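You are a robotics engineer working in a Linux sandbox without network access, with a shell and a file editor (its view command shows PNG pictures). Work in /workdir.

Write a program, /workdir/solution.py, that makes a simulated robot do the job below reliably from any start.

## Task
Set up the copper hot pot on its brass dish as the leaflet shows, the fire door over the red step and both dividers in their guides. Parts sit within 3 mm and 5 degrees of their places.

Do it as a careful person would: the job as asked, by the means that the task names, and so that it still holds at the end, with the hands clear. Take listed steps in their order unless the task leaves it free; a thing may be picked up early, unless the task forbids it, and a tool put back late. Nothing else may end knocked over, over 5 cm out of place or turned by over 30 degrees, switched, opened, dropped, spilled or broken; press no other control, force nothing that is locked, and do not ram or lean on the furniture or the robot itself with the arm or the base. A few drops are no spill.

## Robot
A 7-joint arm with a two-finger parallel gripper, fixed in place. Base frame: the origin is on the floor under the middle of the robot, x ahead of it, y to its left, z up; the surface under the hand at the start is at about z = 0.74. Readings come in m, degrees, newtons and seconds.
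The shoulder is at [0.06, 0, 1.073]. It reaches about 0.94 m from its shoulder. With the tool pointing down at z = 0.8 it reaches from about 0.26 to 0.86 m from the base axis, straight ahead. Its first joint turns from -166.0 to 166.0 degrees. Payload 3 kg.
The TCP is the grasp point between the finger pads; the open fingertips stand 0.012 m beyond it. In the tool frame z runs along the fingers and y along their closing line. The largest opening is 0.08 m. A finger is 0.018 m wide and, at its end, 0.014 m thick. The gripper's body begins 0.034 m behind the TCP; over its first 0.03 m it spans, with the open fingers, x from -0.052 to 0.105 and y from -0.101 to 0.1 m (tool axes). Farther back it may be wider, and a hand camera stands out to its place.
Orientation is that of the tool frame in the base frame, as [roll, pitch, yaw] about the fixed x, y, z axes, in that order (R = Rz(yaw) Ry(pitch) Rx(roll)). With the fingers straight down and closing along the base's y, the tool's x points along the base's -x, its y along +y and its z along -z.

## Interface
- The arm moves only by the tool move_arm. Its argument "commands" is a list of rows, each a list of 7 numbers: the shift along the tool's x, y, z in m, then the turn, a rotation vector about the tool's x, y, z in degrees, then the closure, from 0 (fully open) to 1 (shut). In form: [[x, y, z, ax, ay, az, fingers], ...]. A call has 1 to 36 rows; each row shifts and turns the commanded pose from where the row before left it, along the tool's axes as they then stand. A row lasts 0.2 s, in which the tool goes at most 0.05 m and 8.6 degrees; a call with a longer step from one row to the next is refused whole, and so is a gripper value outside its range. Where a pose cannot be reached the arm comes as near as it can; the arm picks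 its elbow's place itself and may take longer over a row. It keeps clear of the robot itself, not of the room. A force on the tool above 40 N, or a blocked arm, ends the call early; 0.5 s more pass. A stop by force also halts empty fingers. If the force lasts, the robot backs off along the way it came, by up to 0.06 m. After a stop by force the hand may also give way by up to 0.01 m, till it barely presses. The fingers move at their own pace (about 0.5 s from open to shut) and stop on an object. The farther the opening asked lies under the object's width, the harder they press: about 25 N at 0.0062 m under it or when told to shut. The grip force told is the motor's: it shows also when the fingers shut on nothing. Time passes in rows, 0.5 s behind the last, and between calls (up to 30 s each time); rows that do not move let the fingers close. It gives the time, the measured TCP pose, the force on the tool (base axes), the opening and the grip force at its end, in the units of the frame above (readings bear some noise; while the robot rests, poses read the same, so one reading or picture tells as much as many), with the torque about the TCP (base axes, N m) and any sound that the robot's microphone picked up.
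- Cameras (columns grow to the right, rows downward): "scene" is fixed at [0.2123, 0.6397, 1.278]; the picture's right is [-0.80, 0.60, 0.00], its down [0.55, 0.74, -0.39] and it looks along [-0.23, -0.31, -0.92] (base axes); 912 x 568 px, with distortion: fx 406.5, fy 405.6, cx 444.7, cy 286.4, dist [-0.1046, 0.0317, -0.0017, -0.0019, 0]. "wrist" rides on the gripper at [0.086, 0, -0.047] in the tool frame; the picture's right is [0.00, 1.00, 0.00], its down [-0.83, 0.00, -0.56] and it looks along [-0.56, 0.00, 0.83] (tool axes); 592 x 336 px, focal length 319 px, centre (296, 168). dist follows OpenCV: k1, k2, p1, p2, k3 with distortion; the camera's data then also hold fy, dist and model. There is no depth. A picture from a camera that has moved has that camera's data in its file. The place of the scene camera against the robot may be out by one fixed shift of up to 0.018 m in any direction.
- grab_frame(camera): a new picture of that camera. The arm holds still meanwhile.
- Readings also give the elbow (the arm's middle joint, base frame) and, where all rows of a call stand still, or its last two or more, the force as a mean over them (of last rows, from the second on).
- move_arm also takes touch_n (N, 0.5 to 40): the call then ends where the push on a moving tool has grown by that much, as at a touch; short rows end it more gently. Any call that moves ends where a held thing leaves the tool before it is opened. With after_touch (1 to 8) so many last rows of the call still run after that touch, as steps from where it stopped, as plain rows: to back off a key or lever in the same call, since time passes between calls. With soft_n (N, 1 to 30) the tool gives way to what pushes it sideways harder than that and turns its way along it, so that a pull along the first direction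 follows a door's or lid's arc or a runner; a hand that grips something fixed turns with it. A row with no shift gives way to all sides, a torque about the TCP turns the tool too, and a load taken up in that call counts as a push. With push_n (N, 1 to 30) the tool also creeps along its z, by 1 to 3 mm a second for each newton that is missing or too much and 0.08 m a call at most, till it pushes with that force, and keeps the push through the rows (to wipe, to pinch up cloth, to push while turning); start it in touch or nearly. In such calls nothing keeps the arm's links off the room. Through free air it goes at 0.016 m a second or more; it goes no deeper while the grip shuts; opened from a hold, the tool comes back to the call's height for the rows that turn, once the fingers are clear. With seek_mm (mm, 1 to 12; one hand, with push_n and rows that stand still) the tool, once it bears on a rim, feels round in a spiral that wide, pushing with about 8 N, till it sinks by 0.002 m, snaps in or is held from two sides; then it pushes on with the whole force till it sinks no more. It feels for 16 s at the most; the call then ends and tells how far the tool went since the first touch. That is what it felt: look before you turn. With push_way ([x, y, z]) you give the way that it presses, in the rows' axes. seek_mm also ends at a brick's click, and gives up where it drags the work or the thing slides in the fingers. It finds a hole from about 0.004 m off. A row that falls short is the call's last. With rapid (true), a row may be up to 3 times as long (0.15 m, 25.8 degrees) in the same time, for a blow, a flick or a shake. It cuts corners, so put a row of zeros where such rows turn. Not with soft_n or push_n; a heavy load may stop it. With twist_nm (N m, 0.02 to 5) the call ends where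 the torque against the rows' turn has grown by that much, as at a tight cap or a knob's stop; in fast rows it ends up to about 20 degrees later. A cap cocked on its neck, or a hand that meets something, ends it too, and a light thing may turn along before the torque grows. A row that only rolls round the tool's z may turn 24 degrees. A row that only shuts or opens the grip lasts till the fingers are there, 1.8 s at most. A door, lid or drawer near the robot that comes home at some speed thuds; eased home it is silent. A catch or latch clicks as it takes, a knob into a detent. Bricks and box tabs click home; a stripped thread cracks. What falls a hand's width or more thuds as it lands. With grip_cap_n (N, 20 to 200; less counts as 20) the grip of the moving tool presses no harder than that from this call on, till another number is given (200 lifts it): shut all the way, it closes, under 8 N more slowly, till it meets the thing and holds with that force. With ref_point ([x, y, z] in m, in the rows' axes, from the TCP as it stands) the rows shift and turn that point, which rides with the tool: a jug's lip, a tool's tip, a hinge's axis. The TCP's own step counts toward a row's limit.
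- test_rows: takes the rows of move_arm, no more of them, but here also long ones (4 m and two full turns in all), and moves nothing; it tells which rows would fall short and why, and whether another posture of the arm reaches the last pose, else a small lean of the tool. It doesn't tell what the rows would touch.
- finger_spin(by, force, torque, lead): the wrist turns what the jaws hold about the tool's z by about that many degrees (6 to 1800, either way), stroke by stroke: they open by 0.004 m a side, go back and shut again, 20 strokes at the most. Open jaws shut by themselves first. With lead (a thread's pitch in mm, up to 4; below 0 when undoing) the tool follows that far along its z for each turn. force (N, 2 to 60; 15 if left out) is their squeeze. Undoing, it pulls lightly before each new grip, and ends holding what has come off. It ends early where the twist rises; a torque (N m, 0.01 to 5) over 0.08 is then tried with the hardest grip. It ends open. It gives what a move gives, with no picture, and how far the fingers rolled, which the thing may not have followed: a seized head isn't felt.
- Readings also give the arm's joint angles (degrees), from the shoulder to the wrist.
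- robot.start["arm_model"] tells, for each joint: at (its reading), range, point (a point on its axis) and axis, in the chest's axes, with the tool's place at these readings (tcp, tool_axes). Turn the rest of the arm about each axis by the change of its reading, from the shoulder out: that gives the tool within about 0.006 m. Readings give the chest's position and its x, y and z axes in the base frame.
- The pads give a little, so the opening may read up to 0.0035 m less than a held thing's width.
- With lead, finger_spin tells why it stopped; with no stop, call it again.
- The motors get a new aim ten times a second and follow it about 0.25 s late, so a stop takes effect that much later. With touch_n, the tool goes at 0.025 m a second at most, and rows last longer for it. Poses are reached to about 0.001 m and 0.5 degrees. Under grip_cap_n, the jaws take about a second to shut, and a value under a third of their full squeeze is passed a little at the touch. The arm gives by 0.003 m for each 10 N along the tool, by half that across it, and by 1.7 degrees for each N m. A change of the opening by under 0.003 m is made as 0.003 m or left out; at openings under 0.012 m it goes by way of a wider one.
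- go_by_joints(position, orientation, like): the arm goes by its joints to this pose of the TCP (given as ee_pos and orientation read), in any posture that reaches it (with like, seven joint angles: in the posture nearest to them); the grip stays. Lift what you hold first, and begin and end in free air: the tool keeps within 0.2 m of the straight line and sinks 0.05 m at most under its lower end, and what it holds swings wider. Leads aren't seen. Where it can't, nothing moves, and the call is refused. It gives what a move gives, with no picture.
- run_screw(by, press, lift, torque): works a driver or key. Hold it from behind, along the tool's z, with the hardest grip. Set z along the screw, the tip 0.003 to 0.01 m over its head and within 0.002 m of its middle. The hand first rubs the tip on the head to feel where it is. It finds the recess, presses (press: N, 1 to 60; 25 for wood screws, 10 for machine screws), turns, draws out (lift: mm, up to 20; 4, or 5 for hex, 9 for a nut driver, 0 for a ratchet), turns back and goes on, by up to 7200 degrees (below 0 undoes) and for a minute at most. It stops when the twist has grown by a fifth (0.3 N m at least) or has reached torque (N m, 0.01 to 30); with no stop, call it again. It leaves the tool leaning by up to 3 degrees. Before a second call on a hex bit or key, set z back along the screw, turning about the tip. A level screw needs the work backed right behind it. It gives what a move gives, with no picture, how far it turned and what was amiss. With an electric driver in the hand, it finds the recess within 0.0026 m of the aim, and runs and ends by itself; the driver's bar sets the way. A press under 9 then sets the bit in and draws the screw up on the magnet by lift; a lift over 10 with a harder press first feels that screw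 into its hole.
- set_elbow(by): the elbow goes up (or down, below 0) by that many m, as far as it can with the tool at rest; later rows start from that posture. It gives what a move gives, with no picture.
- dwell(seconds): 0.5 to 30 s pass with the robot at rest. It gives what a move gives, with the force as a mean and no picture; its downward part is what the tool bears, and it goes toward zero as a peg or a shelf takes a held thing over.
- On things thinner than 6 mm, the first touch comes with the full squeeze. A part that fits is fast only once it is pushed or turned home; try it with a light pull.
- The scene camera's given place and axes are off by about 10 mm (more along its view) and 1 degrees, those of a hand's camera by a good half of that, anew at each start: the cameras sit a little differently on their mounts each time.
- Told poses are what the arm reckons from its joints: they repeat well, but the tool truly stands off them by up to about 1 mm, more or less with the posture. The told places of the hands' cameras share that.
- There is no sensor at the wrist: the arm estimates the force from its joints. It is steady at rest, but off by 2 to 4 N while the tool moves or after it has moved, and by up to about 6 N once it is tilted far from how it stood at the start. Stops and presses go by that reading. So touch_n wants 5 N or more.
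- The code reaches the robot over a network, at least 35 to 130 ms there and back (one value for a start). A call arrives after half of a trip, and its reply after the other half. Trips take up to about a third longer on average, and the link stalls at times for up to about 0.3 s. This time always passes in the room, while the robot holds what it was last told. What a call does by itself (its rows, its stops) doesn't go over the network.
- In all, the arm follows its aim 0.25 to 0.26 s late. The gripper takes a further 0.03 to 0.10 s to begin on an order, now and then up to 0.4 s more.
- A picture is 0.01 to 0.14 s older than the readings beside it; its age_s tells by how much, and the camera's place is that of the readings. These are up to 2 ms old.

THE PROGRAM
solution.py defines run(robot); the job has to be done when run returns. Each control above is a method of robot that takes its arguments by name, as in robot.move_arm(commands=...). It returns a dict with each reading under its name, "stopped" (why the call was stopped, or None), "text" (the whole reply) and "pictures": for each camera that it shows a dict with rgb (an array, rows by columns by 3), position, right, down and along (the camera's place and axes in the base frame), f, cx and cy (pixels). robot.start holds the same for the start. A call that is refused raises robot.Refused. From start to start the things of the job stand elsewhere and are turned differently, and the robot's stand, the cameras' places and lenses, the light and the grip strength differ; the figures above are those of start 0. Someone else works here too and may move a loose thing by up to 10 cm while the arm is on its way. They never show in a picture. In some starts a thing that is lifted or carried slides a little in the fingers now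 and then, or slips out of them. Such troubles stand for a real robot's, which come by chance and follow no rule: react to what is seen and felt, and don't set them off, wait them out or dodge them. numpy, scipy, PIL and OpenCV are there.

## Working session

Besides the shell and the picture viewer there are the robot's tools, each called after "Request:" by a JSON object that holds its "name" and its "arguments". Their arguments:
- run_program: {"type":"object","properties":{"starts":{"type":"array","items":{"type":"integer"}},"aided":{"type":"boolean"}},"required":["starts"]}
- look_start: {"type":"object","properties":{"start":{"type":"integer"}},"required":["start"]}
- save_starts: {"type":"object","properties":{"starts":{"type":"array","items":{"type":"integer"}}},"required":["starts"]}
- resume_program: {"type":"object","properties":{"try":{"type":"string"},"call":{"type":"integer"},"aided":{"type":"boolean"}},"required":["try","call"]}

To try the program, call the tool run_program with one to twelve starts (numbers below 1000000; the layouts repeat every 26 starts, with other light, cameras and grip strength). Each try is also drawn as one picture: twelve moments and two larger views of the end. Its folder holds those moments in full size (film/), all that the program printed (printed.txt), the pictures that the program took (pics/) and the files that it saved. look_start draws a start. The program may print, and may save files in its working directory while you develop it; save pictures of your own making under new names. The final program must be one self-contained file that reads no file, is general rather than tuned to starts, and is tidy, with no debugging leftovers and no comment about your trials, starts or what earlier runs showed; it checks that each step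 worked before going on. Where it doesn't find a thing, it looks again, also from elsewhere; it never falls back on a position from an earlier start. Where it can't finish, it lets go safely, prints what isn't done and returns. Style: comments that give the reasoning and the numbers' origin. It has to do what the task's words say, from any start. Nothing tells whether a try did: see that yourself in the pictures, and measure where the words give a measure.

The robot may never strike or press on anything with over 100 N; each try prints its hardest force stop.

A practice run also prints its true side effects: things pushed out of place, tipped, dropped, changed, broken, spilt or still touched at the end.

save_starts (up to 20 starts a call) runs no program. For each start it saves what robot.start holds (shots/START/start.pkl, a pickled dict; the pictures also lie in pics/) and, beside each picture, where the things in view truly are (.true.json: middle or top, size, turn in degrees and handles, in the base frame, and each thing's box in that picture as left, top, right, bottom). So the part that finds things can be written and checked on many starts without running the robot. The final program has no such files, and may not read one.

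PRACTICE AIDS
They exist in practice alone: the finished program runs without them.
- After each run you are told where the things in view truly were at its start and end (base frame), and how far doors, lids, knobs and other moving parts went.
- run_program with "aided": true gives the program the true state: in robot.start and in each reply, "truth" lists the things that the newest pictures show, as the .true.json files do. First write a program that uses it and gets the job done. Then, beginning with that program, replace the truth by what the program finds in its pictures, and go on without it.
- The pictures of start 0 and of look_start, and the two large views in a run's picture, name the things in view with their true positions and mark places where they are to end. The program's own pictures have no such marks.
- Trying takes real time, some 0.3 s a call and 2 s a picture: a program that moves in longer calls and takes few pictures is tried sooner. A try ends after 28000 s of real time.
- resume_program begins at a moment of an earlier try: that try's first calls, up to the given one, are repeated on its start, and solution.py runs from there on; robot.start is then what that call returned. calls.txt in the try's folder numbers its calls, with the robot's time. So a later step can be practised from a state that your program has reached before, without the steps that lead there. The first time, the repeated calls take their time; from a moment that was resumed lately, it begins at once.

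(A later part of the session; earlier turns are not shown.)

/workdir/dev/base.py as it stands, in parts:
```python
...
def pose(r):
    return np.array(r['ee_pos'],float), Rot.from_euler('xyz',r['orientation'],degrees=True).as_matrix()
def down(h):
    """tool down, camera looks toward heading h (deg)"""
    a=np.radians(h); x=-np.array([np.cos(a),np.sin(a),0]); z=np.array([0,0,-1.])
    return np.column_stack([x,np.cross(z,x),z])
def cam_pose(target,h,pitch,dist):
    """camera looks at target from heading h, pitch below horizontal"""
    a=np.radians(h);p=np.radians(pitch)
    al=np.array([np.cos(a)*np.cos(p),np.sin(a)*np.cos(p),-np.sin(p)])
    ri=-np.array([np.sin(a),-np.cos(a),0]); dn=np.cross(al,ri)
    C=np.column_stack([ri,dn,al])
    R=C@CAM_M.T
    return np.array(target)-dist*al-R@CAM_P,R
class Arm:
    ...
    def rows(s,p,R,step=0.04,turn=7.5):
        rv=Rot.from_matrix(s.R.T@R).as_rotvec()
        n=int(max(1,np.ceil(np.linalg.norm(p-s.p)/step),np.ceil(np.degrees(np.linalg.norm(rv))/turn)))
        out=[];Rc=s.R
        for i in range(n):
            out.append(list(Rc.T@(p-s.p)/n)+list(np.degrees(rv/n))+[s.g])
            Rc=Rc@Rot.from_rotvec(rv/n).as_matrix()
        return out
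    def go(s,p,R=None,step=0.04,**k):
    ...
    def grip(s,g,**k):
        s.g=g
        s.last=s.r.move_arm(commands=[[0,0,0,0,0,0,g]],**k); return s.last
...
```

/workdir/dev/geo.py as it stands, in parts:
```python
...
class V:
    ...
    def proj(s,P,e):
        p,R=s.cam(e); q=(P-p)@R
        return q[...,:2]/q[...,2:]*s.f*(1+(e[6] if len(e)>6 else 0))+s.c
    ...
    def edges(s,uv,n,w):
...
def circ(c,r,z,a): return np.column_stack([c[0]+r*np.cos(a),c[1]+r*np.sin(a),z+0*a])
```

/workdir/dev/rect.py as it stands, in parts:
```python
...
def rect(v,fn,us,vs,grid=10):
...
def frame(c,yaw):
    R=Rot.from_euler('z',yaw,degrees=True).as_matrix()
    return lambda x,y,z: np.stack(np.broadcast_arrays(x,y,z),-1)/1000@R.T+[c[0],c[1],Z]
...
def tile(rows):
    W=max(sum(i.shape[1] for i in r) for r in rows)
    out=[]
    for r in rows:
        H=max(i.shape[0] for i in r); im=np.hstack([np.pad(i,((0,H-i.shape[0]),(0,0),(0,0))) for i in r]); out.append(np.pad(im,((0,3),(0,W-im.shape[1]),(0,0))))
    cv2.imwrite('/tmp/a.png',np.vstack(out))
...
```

View /tmp/a.png

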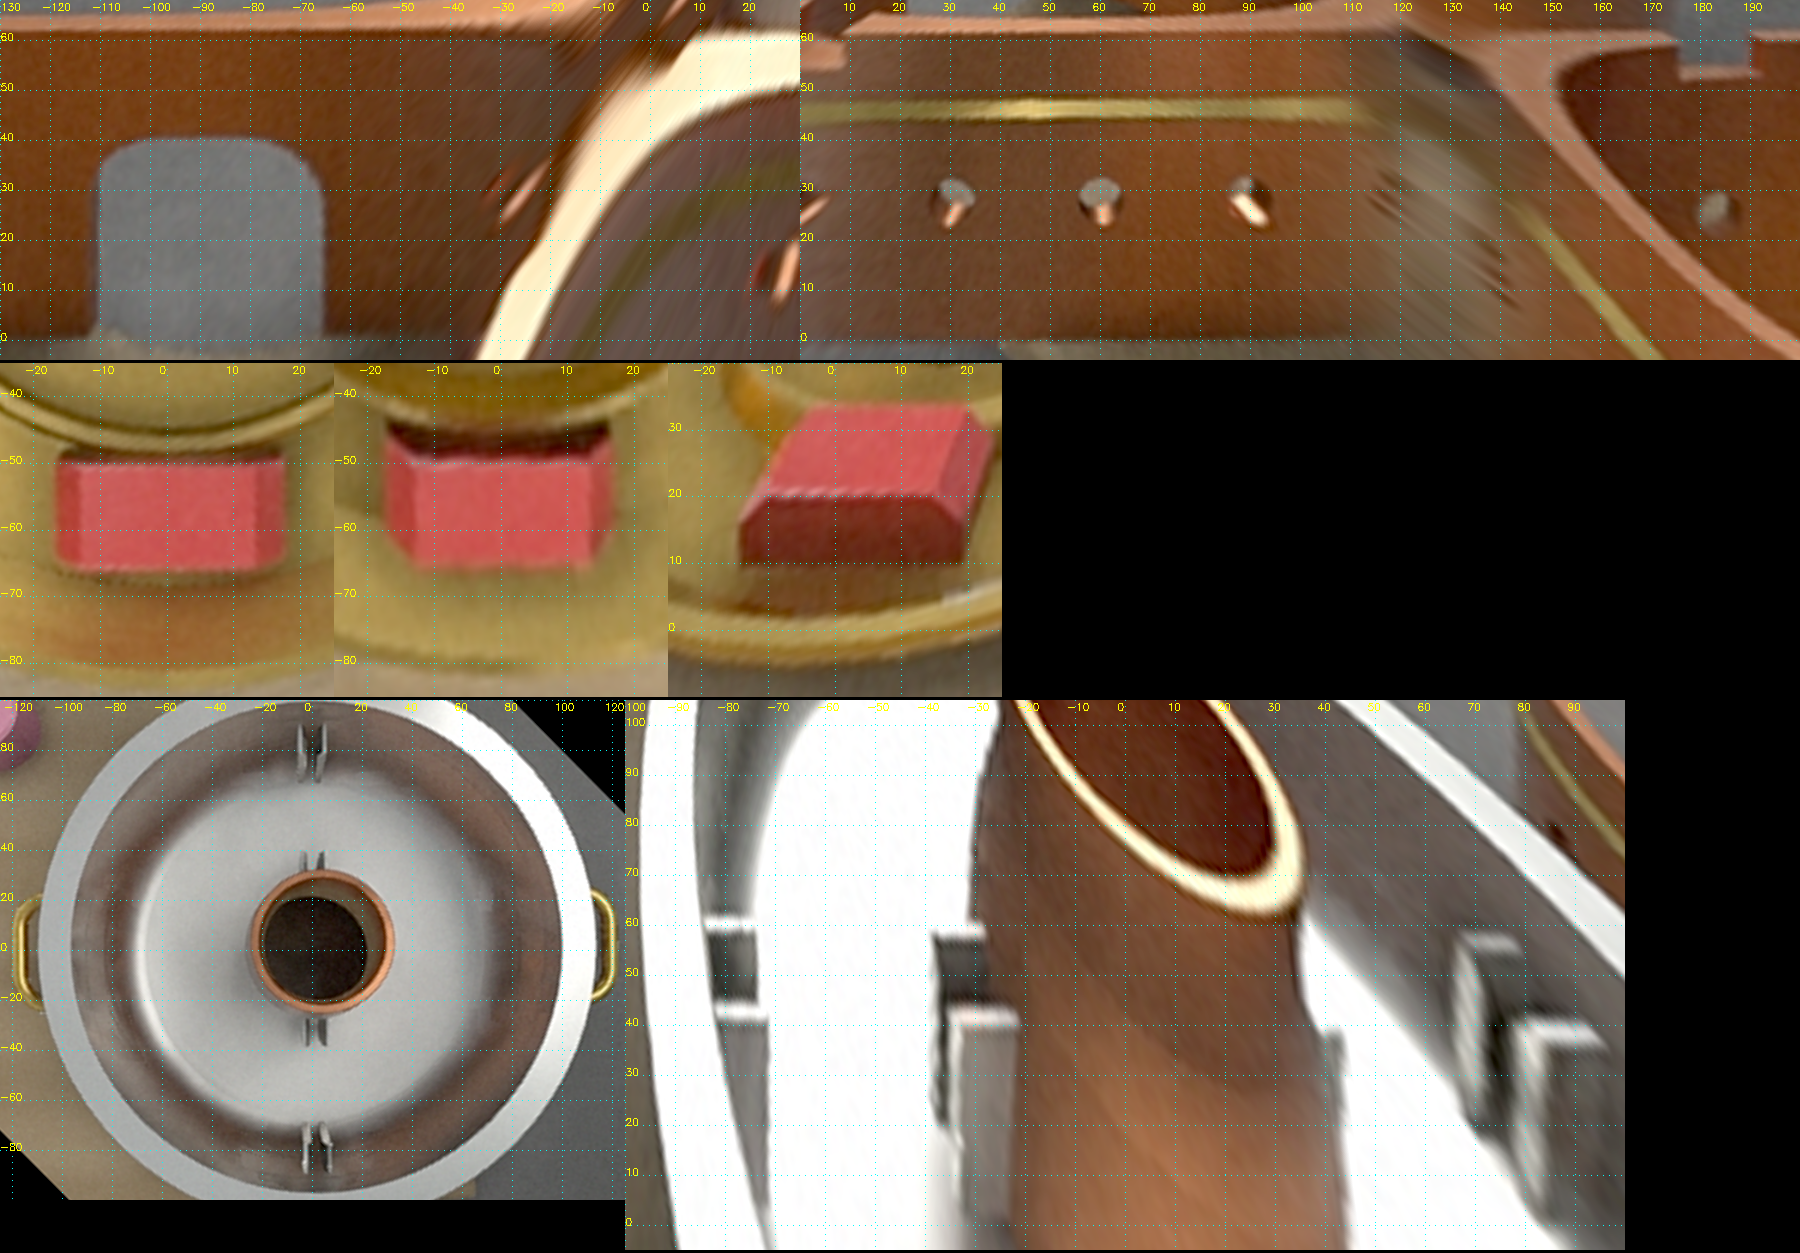

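```bash
cd /workdir && cat dev/base.py > solution.py; cat >> solution.py <<'E'
def run(robot):
    a=Arm(robot); log=[]
    T={}; DIV=[]
    def upd(r):
        for t in r.get('truth',[]):
            T[t['name']]=t
    upd(robot.start)
    def pic(tag):
        f=a.pic(); upd(f); log.append(dict(name=tag,pic=f['pictures']['wrist'],ee=pose(a.last),truth=f['truth'],w=a.last['grip_width'])); return f
    def show(n):
        for t in log[-1]['truth']:
            if t['name']==n: print('   true',n,np.round((np.array(t['centre'])-[*D,0])*1000)[:2],t['yaw'],t['tilt'],t['foot_top_z'])
    def az(c): return np.degrees(np.arctan2(c[1],c[0]-.06))
    def lift(z): a.go([a.p[0],a.p[1],max(z,a.p[2])])
    p,R=cam_pose([.48,.53,.76],50,56,0.3); a.go(p,R); f=pic('over')
    D=np.array(T['brass dish']['centre'][:2]); yaw=T['brass dish']['yaw']
    ey=np.array([-np.sin(np.radians(yaw)),np.cos(np.radians(yaw))])
    divs=[t['centre'] for t in robot.start['truth'] if t['name']=='broth divider'][:2]
    def touch(zmin):
        n=int((a.p[2]-zmin)/0.001)
        r=robot.move_arm(commands=[[0,0,.001,0,0,0,a.g]]*min(n,36),touch_n=6); a.last=r
        a.p,a.R=pose(r); print('   touch',r['stopped'],r['ee_pos'],r['contact_force'])
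        r=robot.dwell(seconds=0.6); print('   dwell',r['ee_pos'],r['contact_force'])
    def pp(name,c,h,z,w,dst,hd,zd,safe):
        print(name)
        lift(safe); a.g=1-w/.08
        a.go([c[0],c[1],safe],down(h)); pic(name+' above')
        a.go([c[0],c[1],z+.03]); pic(name+' pre'); a.go([c[0],c[1],z],step=.01,touch_n=12)
        r=a.grip(1.0); print('   grip',r['grip_width'],r['grasp_force'],r['ee_pos'],r['contact_force']); pic(name+' gripped')
        a.go([c[0],c[1],z+.02],step=.01); a.go([c[0],c[1],safe]); print('   held',a.last['grip_width'],a.last['contact_force'])
        a.go([dst[0],dst[1],safe],down(hd)); a.go([dst[0],dst[1],zd+.05]); pic(name+' held'); show(name)
        a.go([dst[0],dst[1],zd+.02],step=.01,touch_n=8); print('   before',a.last['contact_force'])
        touch(zd-.012); print('   foot at %.4f'%(a.p[2]-(z-.752)))
        a.grip(1-w/.08); lift(a.p[2]+.07); a.grip(0.); lift(safe); pic(name+' done'); show(name)
    h=yaw+90
    for name,dz,w,zd in [('fuel holder',.022,.066,.756),('fuel block',.030,.06,.759),('burner ring',.022,.075,.772)]:
        c=T[name]['centre']; pp(name,c,h,.752+dz,w,D,h,zd+dz,.88)
    s=T['fire stand']; c=np.array(s['centre'][:2])
    best=min([60,-60,90,-90,120,-120][2:4],key=lambda g:0)
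    g=90; ga=s['yaw']+g
    hs=[ga+90,ga-90]
    def wrap(x): return (x+180)%360-180
    hh=max(hs,key=lambda q:min(wrap(q-az(c)-45)*-1+164,164+wrap(q-az(c)-45),164-abs(wrap(q-s['yaw']+yaw-az(D)-45))))
    u=lambda d:np.array([np.cos(np.radians(d)),np.sin(np.radians(d))])
    h1=az(c)+45+wrap(hh-az(c)-45); h2=az(D)+45+wrap(hh-s['yaw']+yaw-az(D)-45); print(h1,h2)
    a.go(a.p,down(az(a.p)+45))
    pp('fire stand',c+.0535*u(ga),h1,.752+.055,.03,D+.0535*u(yaw+g),h2,.756+.055,.92)
    s=T['copper pot']
    pp('copper pot',s['centre'],s['yaw']+90,.752+.092,.07,D,yaw+90,.81+.092,.97)
    pp('broth divider',divs[0],h,.752+.046,.025,D-.054*ey,h,.822+.046,.97)
    a.go(a.p,down(h+90))
    lift(.97); a.go([*divs[1][:2],.97],down(h+90))
    pp('broth divider',divs[1],h,.752+.046,.025,D+.054*ey,h,.822+.046,.97)
    pp('ring lid',T['ring lid']['centre'],h,.752+.040,.075,D,h,.868+.040,1.0)
    pp('flue pipe',T['flue pipe']['centre'],h,.752+.052,.065,D,h,.904+.052,1.02)
    pp('damper cap',T['damper cap']['centre'],h,.752+.028,.04,D,h,.962+.028,1.05)
    pickle.dump(log,open('log.pkl','wb'))
E
```

```text
(no output)
```

Request:
{"name": "run_program", "arguments": {"starts": [20], "aided": true}}

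```text
start 20: the program ran to its end; ended at 291 s after 216 calls; force stops 1, the hardest at 40 N; side effects: none; picture: runs/007_start20/film.png
truly, at the start (base frame, m): fuel holder middle [0.214, 0.532, 0.763], turned 50.0 degrees; fuel block middle [0.279, 0.506, 0.766], turned -45.0 degrees; burner ring middle [0.337, 0.448, 0.765], turned -45.0 degrees; fire stand middle [0.127, 0.634, 0.783], turned 175.0 degrees; copper pot middle [0.32, 0.726, 0.803], turned -52.0 degrees; broth divider middle [0.532, 0.26, 0.774], turned -45.0 degrees; broth divider middle [0.588, 0.204, 0.774], turned -45.0 degrees; ring lid middle [0.712, 0.387, 0.77], turned -9.0 degrees; flue pipe middle [0.464, 0.356, 0.783], turned -125.0 degrees; damper cap middle [0.383, 0.346, 0.766], turned -136.0 degrees
truly, at the end (base frame, m): fuel holder middle [0.28, 0.605, 0.763], turned 54.0 degrees; burner ring middle [0.339, 0.447, 0.765], turned -46.0 degrees; copper pot middle [0.482, 0.537, 0.857], turned -45.0 degrees; ring lid middle [0.482, 0.536, 0.882], turned -11.0 degrees; flue pipe middle [0.482, 0.537, 0.929], turned -124.0 degrees; bamboo board middle [0.45, 0.504, 0.752], turned -45.0 degrees; brass dish middle [0.274, 0.493, 0.788], turned -35.0 degrees; hot pot leaflet middle [0.548, 0.876, 0.873], turned -50.0 degrees
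in row 27: the force on the tool changed by as much as was asked; the commanded pose now lies on the row's line, as far along as the tool got [0.4437, 0.4977, 0.8632] [1.2, -1.4, 1.1]
   dwell [0.4437, 0.4977, 0.8632] [1.6, -1.2, 1.1]
   foot at 0.8172
   true broth divider [-39. -38.] -45.0 0 [0.818, 0.862]
   true broth divider [ 106. -332.] -45.0 0 [0.752, 0.796]
broth divider
   grip 0.0022 34.3 [0.5879, 0.2038, 0.7976] [1.2, -1.2, 0.5]
   held 0.0022 [0.8, -1.8, -1.5]
   true broth divider [-39. -38.] -45.0 0 [0.818, 0.862]
   true broth divider [38. 39.] -45.0 0 [0.873, 0.917]
   before [0.7, -1.0, -0.7]
   touch stopped in row 29: the force on the tool changed by as much as was asked; the commanded pose now lies on the row's line, as far along as the tool got [0.5204, 0.5748, 0.8637] [1.1, -0.6, 0.6]
   dwell [0.5204, 0.5749, 0.8637] [1.4, -0.5, 0.1]
   foot at 0.8177
   true broth divider [-39. -38.] -45.0 0 [0.818, 0.862]
   true broth divider [39. 39.] -45.0 0 [0.818, 0.862]
ring lid
   grip 0.0524 34.5 [0.7117, 0.3861, 0.7908] [1.2, -1.1, 0.0]
   held 0.0524 [0.3, -0.4, -2.7]
   true ring lid [0. 1.] -11.0 0 [0.914, 0.951]
   before [1.0, -2.1, -1.5]
   touch stopped in row 25: the force on the tool changed by as much as was asked; the commanded pose now lies on the row's line, as far along as the tool got [0.482, 0.5353, 0.907] [-0.3, 0.2, -2.2]
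   dwell [0.4821, 0.5354, 0.9071] [-0.3, 0.4, -2.6]
   foot at 0.8670
   true ring lid [0. 0.] -11.0 0 [0.864, 0.9]
flue pipe
   grip 0.0385 33.7 [0.464, 0.3564, 0.8038] [-1.0, -0.5, 0.4]
   held 0.0385 [0.6, -0.9, -1.4]
   true flue pipe [0. 1.] -125.0 0 [0.954, 1.017]
   before [0.9, -1.0, 0.0]
   touch stopped in row 32: the force on the tool changed by as much as was asked; the commanded pose now lies on the row's line, as far along as the tool got [0.4823, 0.5366, 0.9499] [0.6, -1.8, -0.4]
   dwell [0.4822, 0.5367, 0.9499] [0.5, -1.9, -0.3]
   foot at 0.8979
   true flue pipe [0. 1.] -124.0 0 [0.898, 0.961]
damper cap
   grip 0.0156 34.2 [0.3838, 0.3451, 0.7796] [1.6, -0.4, 0.7]
STOP stopped in row 4: the held thing left the tool; the commanded pose is now the measured one
err [-0.0003 -0.0005 -0.1309]
   held 0.0 [0.3, -1.1, 0.8]
   true damper cap [ -53. -239.] -136.0 126 [0.739, 0.792]
   before [0.5, -0.9, 0.4]
   touch None [0.4818, 0.5364, 0.9779] [0.9, -2.2, -0.6]
   dwell [0.4819, 0.5364, 0.9781] [0.8, -2.1, -0.5]
   foot at 0.9499
   true damper cap [ -53. -239.] -136.0 126 [0.739, 0.792]
```

```bash
cd /workdir && head -62 runs/007_start20/printed.txt | cut -c1-260 | sed 's/the force on the tool changed by as much as was asked; the commanded pose now lies on the row.s line, as far along as the tool got/TOUCH/'
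```

```text
fuel holder
err [-0.0003  0.0011  0.0042]
   grip 0.0 24.8 [0.2139, 0.5333, 0.7781] [0.6, -3.4, 9.0]
err [-0.0002 -0.0007 -0.004 ]
   held 0.0 [0.7, -1.2, -0.3]
   true fuel holder [-202.   69.] 54.0 0 [0.752, 0.774]
   before [1.7, 0.5, -0.6]
   touch stopped in row 32: TOUCH [0.482, 0.5351, 0.7693] [0.5, -0.2, 0.3]
   dwell [0.482, 0.5352, 0.7693] [0.8, -0.3, 0.1]
   foot at 0.7473
   true fuel holder [-202.   69.] 54.0 0 [0.752, 0.774]
fuel block
STOP stopped in row 3: TOUCH
err [-0.0002  0.0003  0.0155]
   grip 0.0 23.8 [0.2788, 0.5065, 0.7976] [0.6, -1.1, 0.6]
   held 0.0 [1.4, -0.5, -1.8]
   true fuel block [-203.  -30.] -45.0 0 [0.752, 0.78]
   before [1.0, -1.3, 0.1]
   touch None [0.4818, 0.5361, 0.7766] [1.0, -0.3, -0.1]
   dwell [0.4819, 0.5361, 0.7769] [1.1, -0.3, -0.2]
   foot at 0.7466
   true fuel block [-203.  -30.] -45.0 0 [0.752, 0.78]
burner ring
STOP stopped in row 3: TOUCH
err [0.0012 0.0008 0.0225]
   grip 0.0451 0.1 [0.337, 0.4482, 0.7962] [1.5, -2.1, 0.9]
STOP stopped in row 3: the held thing left the tool; the commanded pose is now the measured one
err [-0.0019 -0.0011 -0.0077]
   held 0.0 [1.0, -0.7, 0.6]
   true burner ring [-143.  -89.] -46.0 0 [0.752, 0.778]
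   before [0.5, -0.4, 0.2]
   touch None [0.4822, 0.5362, 0.7821] [0.9, -1.9, 0.1]
   dwell [0.4821, 0.5361, 0.782] [0.9, -1.7, -0.2]
   foot at 0.7601
   true burner ring [-143.  -89.] -46.0 0 [0.752, 0.778]
-4.999999999999972 135.0
fire stand
   grip 0.0042 34.3 [0.1217, 0.5801, 0.8067] [0.9, -0.2, 0.0]
   held 0.0042 [0.6, -1.4, -3.1]
   true fire stand [0. 1.] -45.0 1 [0.806, 0.869]
   before [1.3, -0.5, -2.2]
   touch stopped in row 28: TOUCH [0.5203, 0.5745, 0.8068] [0.8, -0.7, 0.5]
   dwell [0.5203, 0.5745, 0.8068] [0.6, -0.7, 0.5]
   foot at 0.7518
   true fire stand [0. 1.] -45.0 0 [0.752, 0.814]
copper pot
   grip 0.0429 33.9 [0.3191, 0.7258, 0.8443] [1.0, 0.1, -0.1]
   held 0.0429 [1.1, -2.3, -7.0]
   true copper pot [-1.  0.] -45.0 0 [0.858, 0.961]
   before [0.0, -1.2, -5.6]
   touch stopped in row 27: TOUCH [0.481, 0.5354, 0.8982] [1.1, -1.6, -5.7]
   dwell [0.4812, 0.5357, 0.8983] [1.2, -1.3, -6.3]
   foot at 0.8062
   true copper pot [0. 1.] -45.0 0 [0.806, 0.908]
broth divider
   grip 0.0022 34.0 [0.5321, 0.2601, 0.7969] [1.1, -0.9, -0.1]
   held 0.0022 [0.4, -1.4, -1.7]
   true broth divider [-39. -38.] -45.0 0 [0.874, 0.918]
   true broth divider [ 106. -332.] -45.0 0 [0.752, 0.796]
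   before [0.4, -1.5, -1.0]
   touch stopped in row 27: TOUCH [0.4437, 0.4977, 0.8632] [1.2, -1.4, 1.1]
   dwell [0.4437, 0.4977, 0.8632] [1.6, -1.2, 1.1]
```

View /workdir/runs/007_start20/film.png

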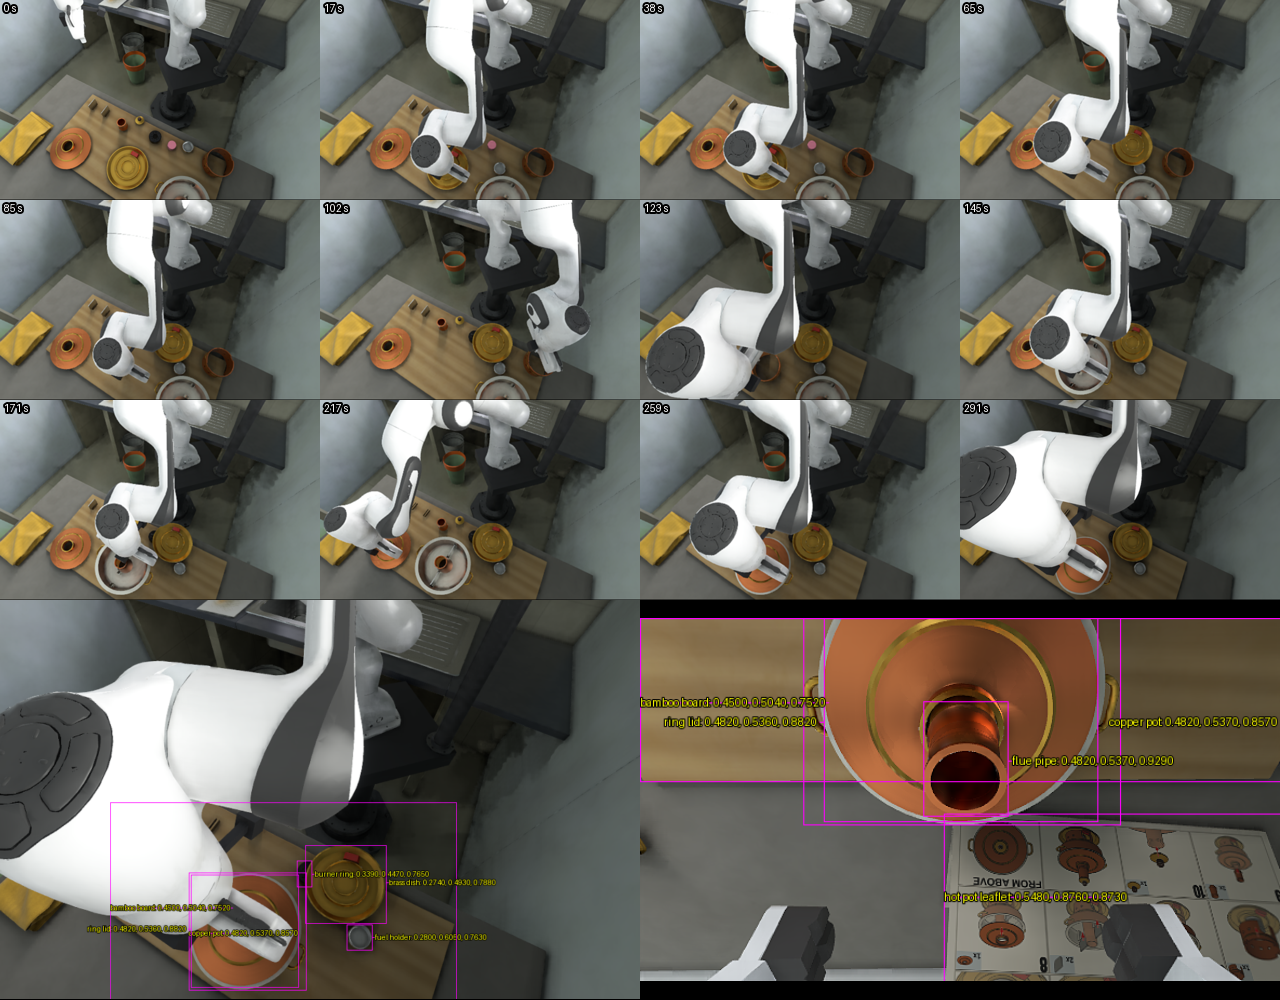

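```bash
cd /workdir && cat > dev/lg.py <<'E'
import pickle,cv2,numpy as np,sys
log=pickle.load(open(sys.argv[1],'rb')); ids=[int(i) for i in sys.argv[2].split(',')]; cols=int(sys.argv[3]); sc=float(sys.argv[4])
ims=[]
for i in ids:
    e=log[i]; im=cv2.resize(e['pic']['rgb'][...,::-1],None,fx=sc,fy=sc,interpolation=cv2.INTER_AREA if sc<1 else cv2.INTER_CUBIC).copy()
    cv2.putText(im,'%d %s'%(i,e['name']),(3,14),0,.5,(0,0,255)); ims.append(im)
while len(ims)%cols: ims.append(ims[0]*0)
cv2.imwrite('/tmp/a.png',np.vstack([np.hstack(ims[i:i+cols]) for i in range(0,len(ims),cols)]))
E
python3 dev/lg.py runs/007_start20/log.pkl 0,1,2,3,4,5,6,7,48 3 0.9
python3 - <<'E'
import pickle
log=pickle.load(open('/workdir/runs/007_start20/log.pkl','rb'))
for i in list(range(8)): print(i,log[i]['name'],log[i]['w'],log[i]['ee'][0],[(t['name'],t['centre']) for t in log[i]['truth'] if t['name'] in('brass dish','fuel holder')])
E
```

```text
0 over 0.0801 [0.4268 0.4677 0.9621] [('fuel holder', [0.214, 0.532, 0.763]), ('brass dish', [0.482, 0.536, 0.76])]
1 fuel holder above 0.066 [0.2137 0.5324 0.8799] [('fuel holder', [0.214, 0.532, 0.763]), ('brass dish', [0.482, 0.536, 0.76])]
2 fuel holder pre 0.066 [0.2141 0.5324 0.8039] [('fuel holder', [0.255, 0.577, 0.763]), ('brass dish', [0.482, 0.536, 0.76])]
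3 fuel holder gripped 0.0 [0.2139 0.5333 0.7781] [('fuel holder', [0.28, 0.605, 0.763]), ('brass dish', [0.482, 0.536, 0.76])]
4 fuel holder held 0.0 [0.482  0.5356 0.8278] [('fuel holder', [0.28, 0.605, 0.763]), ('brass dish', [0.482, 0.536, 0.76])]
5 fuel holder done 0.0222 [0.4823 0.5349 0.8767] [('fuel holder', [0.28, 0.605, 0.763]), ('brass dish', [0.483, 0.536, 0.868])]
6 fuel block above 0.0222 [0.2792 0.506  0.8774] [('fuel holder', [0.28, 0.605, 0.763]), ('brass dish', [0.28, 0.507, 0.869])]
7 fuel block pre 0.0224 [0.2794 0.5062 0.8103] [('fuel holder', [0.28, 0.605, 0.763]), ('brass dish', [0.28, 0.507, 0.801])]
```

View /tmp/a.png

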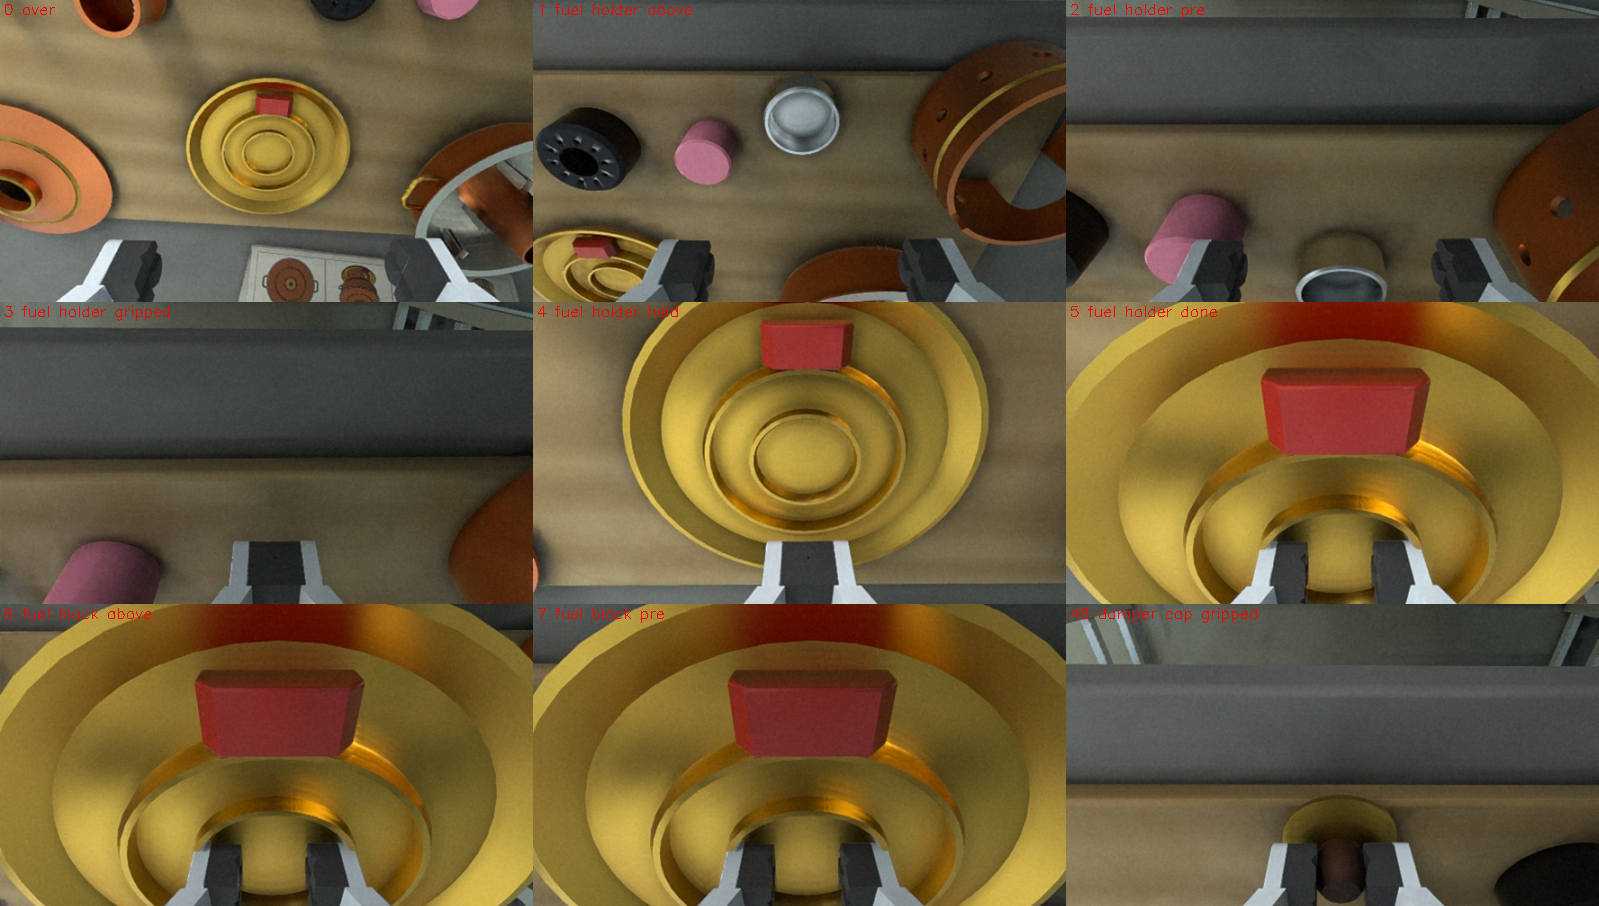

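```bash
cd /workdir && cat dev/base.py > solution.py; cat >> solution.py <<'E'
def run(robot):
    a=Arm(robot)
    c=np.array([.32,.726]); u=lambda d:np.array([np.cos(np.radians(d)),np.sin(np.radians(d))])
    a.g=1.; a.go([*c,1.0],down(128))
    r=robot.test_rows(commands=a.rows(np.array([.38,.8,.9]),down(128))); print(r.keys(), r['text'])
    for side,ds in [(1,[12,17,21,25,29,34,40,47]),(-1,[12,17,21,25,29,34,40])]:
        for d in ds:
            p=c+side*u(128)*(-(20.5+d)/1000) if side==-1 else c+u(128)*(-(20.5+d)/1000)
            # side 1: chimney ahead (tool -x); side -1: chimney behind (tool +x)
            a.go([*a.p[:2],.88]); a.go([*p,.88]); a.go([*p,.826])
            r=robot.move_arm(commands=[[0,0,.0012,0,0,0,1]]*36,touch_n=6); a.p,_=pose(r)
            print('x=%d'%(-side*d),'touch' if r['stopped'] else 'free','z=%.1f'%((r['ee_pos'][2]-.854)*1000))
    a.go([*a.p[:2],.9]); a.go(a.p,down(200)); 
    for d,lat in [(60,0),(95,0),(102,0),(108,0),(66,36),(66,42)]:
        p=c+u(200)*((20.5+d)/1000)+u(290)*lat/1000
        a.go([*a.p[:2],.88]); a.go([*p,.88]); a.go([*p,.835])
        r=robot.move_arm(commands=[[0,0,.0013,0,0,0,1]]*36,touch_n=6); a.p,_=pose(r)
        print('x=%d'%d,lat,'touch' if r['stopped'] else 'free','z=%.1f'%((r['ee_pos'][2]-.854)*1000))
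    a.go([*a.p[:2],.95]); 
    for rr in (.78,.79,.795,.80,.805,.81):
        r=a.go([.06+rr*u(40)[0],rr*u(40)[1],.88],down(40)); print(rr,np.hypot(r['ee_pos'][0]-.06,r['ee_pos'][1]),r['ee_pos'][2],r['orientation'],r['joint angles'],r['contact_force'],r['stopped'])
E
```

```text
(no output)
```

Request:
{"name": "run_program", "arguments": {"starts": [20], "aided": true}}

```text
start 20: the program ran to its end; ended at 185 s after 95 calls; force stops 0; side effects: none; picture: runs/008_start20/film.png
truly, at the start (base frame, m): fuel holder middle [0.214, 0.532, 0.763], turned 50.0 degrees; fuel block middle [0.279, 0.506, 0.766], turned -45.0 degrees; burner ring middle [0.337, 0.448, 0.765], turned -45.0 degrees; fire stand middle [0.127, 0.634, 0.783], turned 175.0 degrees; copper pot middle [0.32, 0.726, 0.803], turned -52.0 degrees; broth divider middle [0.532, 0.26, 0.774], turned -45.0 degrees; broth divider middle [0.588, 0.204, 0.774], turned -45.0 degrees; ring lid middle [0.712, 0.387, 0.77], turned -9.0 degrees; flue pipe middle [0.464, 0.356, 0.783], turned -125.0 degrees; damper cap middle [0.383, 0.346, 0.766], turned -136.0 degrees
truly, at the end (base frame, m): fuel holder middle [0.214, 0.532, 0.763], turned 50.0 degrees; fuel block middle [0.279, 0.506, 0.766], turned -45.0 degrees; burner ring middle [0.337, 0.448, 0.765], turned -45.0 degrees; fire stand middle [0.127, 0.634, 0.783], turned 175.0 degrees; copper pot middle [0.321, 0.726, 0.803], turned -52.0 degrees; broth divider middle [0.588, 0.204, 0.774], turned -45.0 degrees; ring lid middle [0.712, 0.387, 0.77], turned -9.0 degrees; flue pipe middle [0.464, 0.356, 0.783], turned -125.0 degrees; damper cap middle [0.383, 0.347, 0.766], turned -136.0 degrees; brass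 dish middle [0.482, 0.536, 0.76], turned -45.0 degrees; bamboo board middle [0.45, 0.504, 0.752], turned -45.0 degrees; yellow t-shirt middle [0.939, 0.286, 0.752], its own corners (two of the hem, then the upper outer ends) [[0.8, 0.248, 0.742], [0.807, 0.259, 0.752], [0.929, 0.262, 0.756], [0.944, 0.254, 0.745]], the middle of its top edge [0.92, 0.166, 0.749], 25% lying open; hot pot leaflet middle [0.548, 0.876, 0.873], turned -50.0 degrees
dict_keys(['stopped', 'text', 'would fall short', 'truth', 'pictures']) would fall short: row 2, 3, 4 (row 2: the arm is stretched; short by 0.024 m and 0.0 degrees; no clear posture reaches the last pose from here)
x=-12 touch z=-34.0
x=-17 touch z=-35.3
x=-21 touch z=-44.8
x=-25 touch z=-44.9
x=-29 touch z=-45.0
x=-34 touch z=-44.8
x=-40 touch z=-44.7
x=-47 touch z=-45.0
x=12 touch z=-34.2
x=17 touch z=-39.8
x=21 free z=-71.0
x=25 free z=-71.8
x=29 free z=-71.3
x=34 touch z=-63.5
x=40 touch z=-58.8
x=60 0 touch z=-25.6
x=95 0 touch z=-52.4
x=102 0 free z=-63.6
x=108 0 free z=-68.2
x=66 36 touch z=-25.2
x=66 42 touch z=-25.6
0.78 0.7792762347203974 0.8786 [179.8, 0.0, -139.9] [45.3, 57.1, -9.1, 58.7, 8.7, 64.8, -3.6] [0.5, -1.0, 0.1] None
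0.79 0.7897358798990964 0.879 [179.8, 0.0, -139.8] [44.6, 60.8, -9.0, 52.0, 8.6, 67.7, -3.3] [0.3, -1.2, -0.4] None
0.795 0.7943973816673869 0.8793 [179.8, 0.0, -139.7] [44.3, 62.7, -8.9, 48.5, 8.6, 69.3, -3.1] [0.2, -1.1, -0.2] None
0.8 0.7994022391762485 0.8798 [179.8, 0.1, -139.7] [43.8, 65.2, -8.7, 43.8, 8.5, 71.4, -2.9] [1.4, -0.9, -1.1] None
0.805 0.8053439637819358 0.8794 [179.8, 0.1, -139.7] [43.1, 69.5, -8.5, 35.9, 8.4, 74.9, -2.4] [0.2, -1.7, -0.1] None
0.81 0.808262884215278 0.879 [180.0, 0.3, -139.8] [36.3, 75.0, 13.8, 26.2, -13.5, 79.2, 2.2] [-0.5, -2.4, -0.2] None
```

```bash
cd /workdir; cat $(ls -d runs/*/ | tail -1)printed.txt | cut -c1-400 | head -12
```

```text
dict_keys(['stopped', 'text', 'would fall short', 'truth', 'pictures']) would fall short: row 2, 3, 4 (row 2: the arm is stretched; short by 0.024 m and 0.0 degrees; no clear posture reaches the last pose from here)
x=-12 touch z=-34.0
x=-17 touch z=-35.3
x=-21 touch z=-44.8
x=-25 touch z=-44.9
x=-29 touch z=-45.0
x=-34 touch z=-44.8
x=-40 touch z=-44.7
x=-47 touch z=-45.0
x=12 touch z=-34.2
x=17 touch z=-39.8
x=21 free z=-71.0
```

```bash
cd /workdir && cat dev/base.py > solution.py; cat >> solution.py <<'E'
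def run(robot):
    a=Arm(robot)
    T={}
    def upd(r):
        for t in r.get('truth',[]):
            T[t['name']]=t
    upd(robot.start)
    log=[]
    def shot(name,c,h,pitch,dist):
        p,R=cam_pose(c,h,pitch,dist)
        a.go(p,R); f=a.pic(); upd(f)
        log.append(dict(name=name,pic=f['pictures']['wrist'],ee=pose(a.last),truth=f['truth']))
    c=np.array([.212,.72,.76])
    for h,pt in [(78,56),(10,56),(78,40),(150,56),(230,70)]: shot('brass dish',c,h,pt,.25)
    a.go(*cam_pose(c,150,56,.3))
    for name in ['fuel holder','fuel block','burner ring','damper cap','flue pipe']:
        c=np.array(T[name]['centre'])
        a.go(*cam_pose(c,90,40,0.3))
        shot(name,c+[0,0,.005],90,10,.17)
        a.go(*cam_pose(c,90,30,0.26))
    shot('ring lid',np.array(T['ring lid']['centre']),90,22,.25)
    a.go(*cam_pose(c,90,40,0.35))
    c=np.array(T['copper pot']['centre']); a.go(*cam_pose(c,100,40,0.35))
    shot('copper pot',c,100,12,.29)
    pickle.dump(log,open('log.pkl','wb'))
E
```

```text
(no output)
```

Request:
{"name": "run_program", "arguments": {"starts": [13], "aided": true}}

```text
start 13: the program ran to its end; ended at 49 s after 37 calls; force stops 0; side effects: none; picture: runs/009_start13/film.png
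truly, at the start (base frame, m): fuel holder middle [0.018, 0.59, 0.763], turned 8.0 degrees; fuel block middle [0.095, 0.52, 0.766], turned -74.0 degrees; burner ring middle [0.201, 0.52, 0.765], turned -124.0 degrees; fire stand middle [-0.096, 0.567, 0.783], turned 0.0 degrees; copper pot middle [-0.02, 0.741, 0.803], turned 0.0 degrees; broth divider middle [0.442, 0.56, 0.774], turned 0.0 degrees; broth divider middle [0.522, 0.56, 0.774], turned 0.0 degrees; ring lid middle [0.468, 0.784, 0.77], turned -123.0 degrees; flue pipe middle [0.403, 0.546, 0.783], turned -84.0 degrees; damper cap middle [0.286, 0.518, 0.766], turned -32.0 degrees
truly, at the end (base frame, m): fuel holder middle [0.018, 0.59, 0.763], turned 8.0 degrees; fuel block middle [0.095, 0.52, 0.766], turned -74.0 degrees; burner ring middle [0.201, 0.52, 0.765], turned -124.0 degrees; fire stand middle [-0.096, 0.567, 0.783], turned 0.0 degrees; copper pot middle [-0.02, 0.741, 0.803], turned 0.0 degrees; broth divider middle [0.442, 0.56, 0.774], turned 0.0 degrees; broth divider middle [0.522, 0.56, 0.774], turned 0.0 degrees; ring lid middle [0.468, 0.784, 0.77], turned -123.0 degrees; flue pipe middle [0.403, 0.546, 0.783], turned -84.0 degrees; damper cap middle [0.286, 0.518, 0.766], turned -32.0 degrees; bamboo board middle [0.212, 0.675, 0.752], turned 0.0 degrees; brass dish middle [0.212, 0.72, 0.76], turned 0.0 degrees
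```

```bash
cd /workdir; cat > dev/side.py <<'E'
import sys; sys.path.insert(0,'dev')
import rect
from geo import *
log=pickle.load(open('runs/009_start13/log.pkl','rb'))
views=[V(x['pic']) for x in log if x['name']=='brass dish']; a=np.linspace(0,2*np.pi,90,endpoint=False)
x=np.array([0]*6+[.212,.72,.766])
for w in [14,12,10,8,6,5,4,3,2,2,1.5]:
    obs=[]
    for v in views:
        uv=v.proj(circ(x[6:8],.0853,x[8],a),x[:6]); t=np.roll(uv,-1,0)-np.roll(uv,1,0); t/=np.linalg.norm(t,axis=1)[:,None]
        nn=np.column_stack([t[:,1],-t[:,0]]); d,ok=v.edges(uv,nn,w); obs.append((v,a[ok],(uv+nn*d[:,None])[ok],nn[ok]))
    x0=x.copy()
    s=least_squares(lambda x:np.concatenate([((v.proj(circ(x[6:8],.0853,x[8],aa),x[:6])-q)*nn).sum(1) for v,aa,q,nn in obs]+[(x-x0)*100]),x,loss='cauchy',f_scale=max(.3,w/5),x_scale=1e-3); x=s.x
print(np.round(x*1000,1),np.median(abs(s.fun)))
rect.e=x[:6]; rect.Z=x[8]-.014
rows=[[],[]]
for k,(n,R,H,st) in enumerate([('fuel holder',30,32,.16),('fuel block',25,36,.16),('burner ring',32,36,.16),('damper cap',26,36,.12),('flue pipe',26,70,.14),('ring lid',100,45,.3),('copper pot',118,108,.25)]):
    e=[q for q in log if q['name']==n][0]; c=[t for t in e['truth'] if t['name']==n][0]['centre']; v=V(e['pic'])
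    d=np.array(c)-v.p0; F=rect.frame(c,np.degrees(np.arctan2(d[1],d[0]))-90)
    rows[k>3].append(rect.rect(v,lambda X,Z:F(X,0,Z),np.arange(-R,R,st),np.arange(H,-8,-st),5 if R<50 else 10))
rect.tile(rows)
E
python3 dev/side.py
```

```text
[  5.8  -3.9  -2.7   5.5  -8.6   7.7 212.1 720.4 765.3] 0.22149118180762248
```

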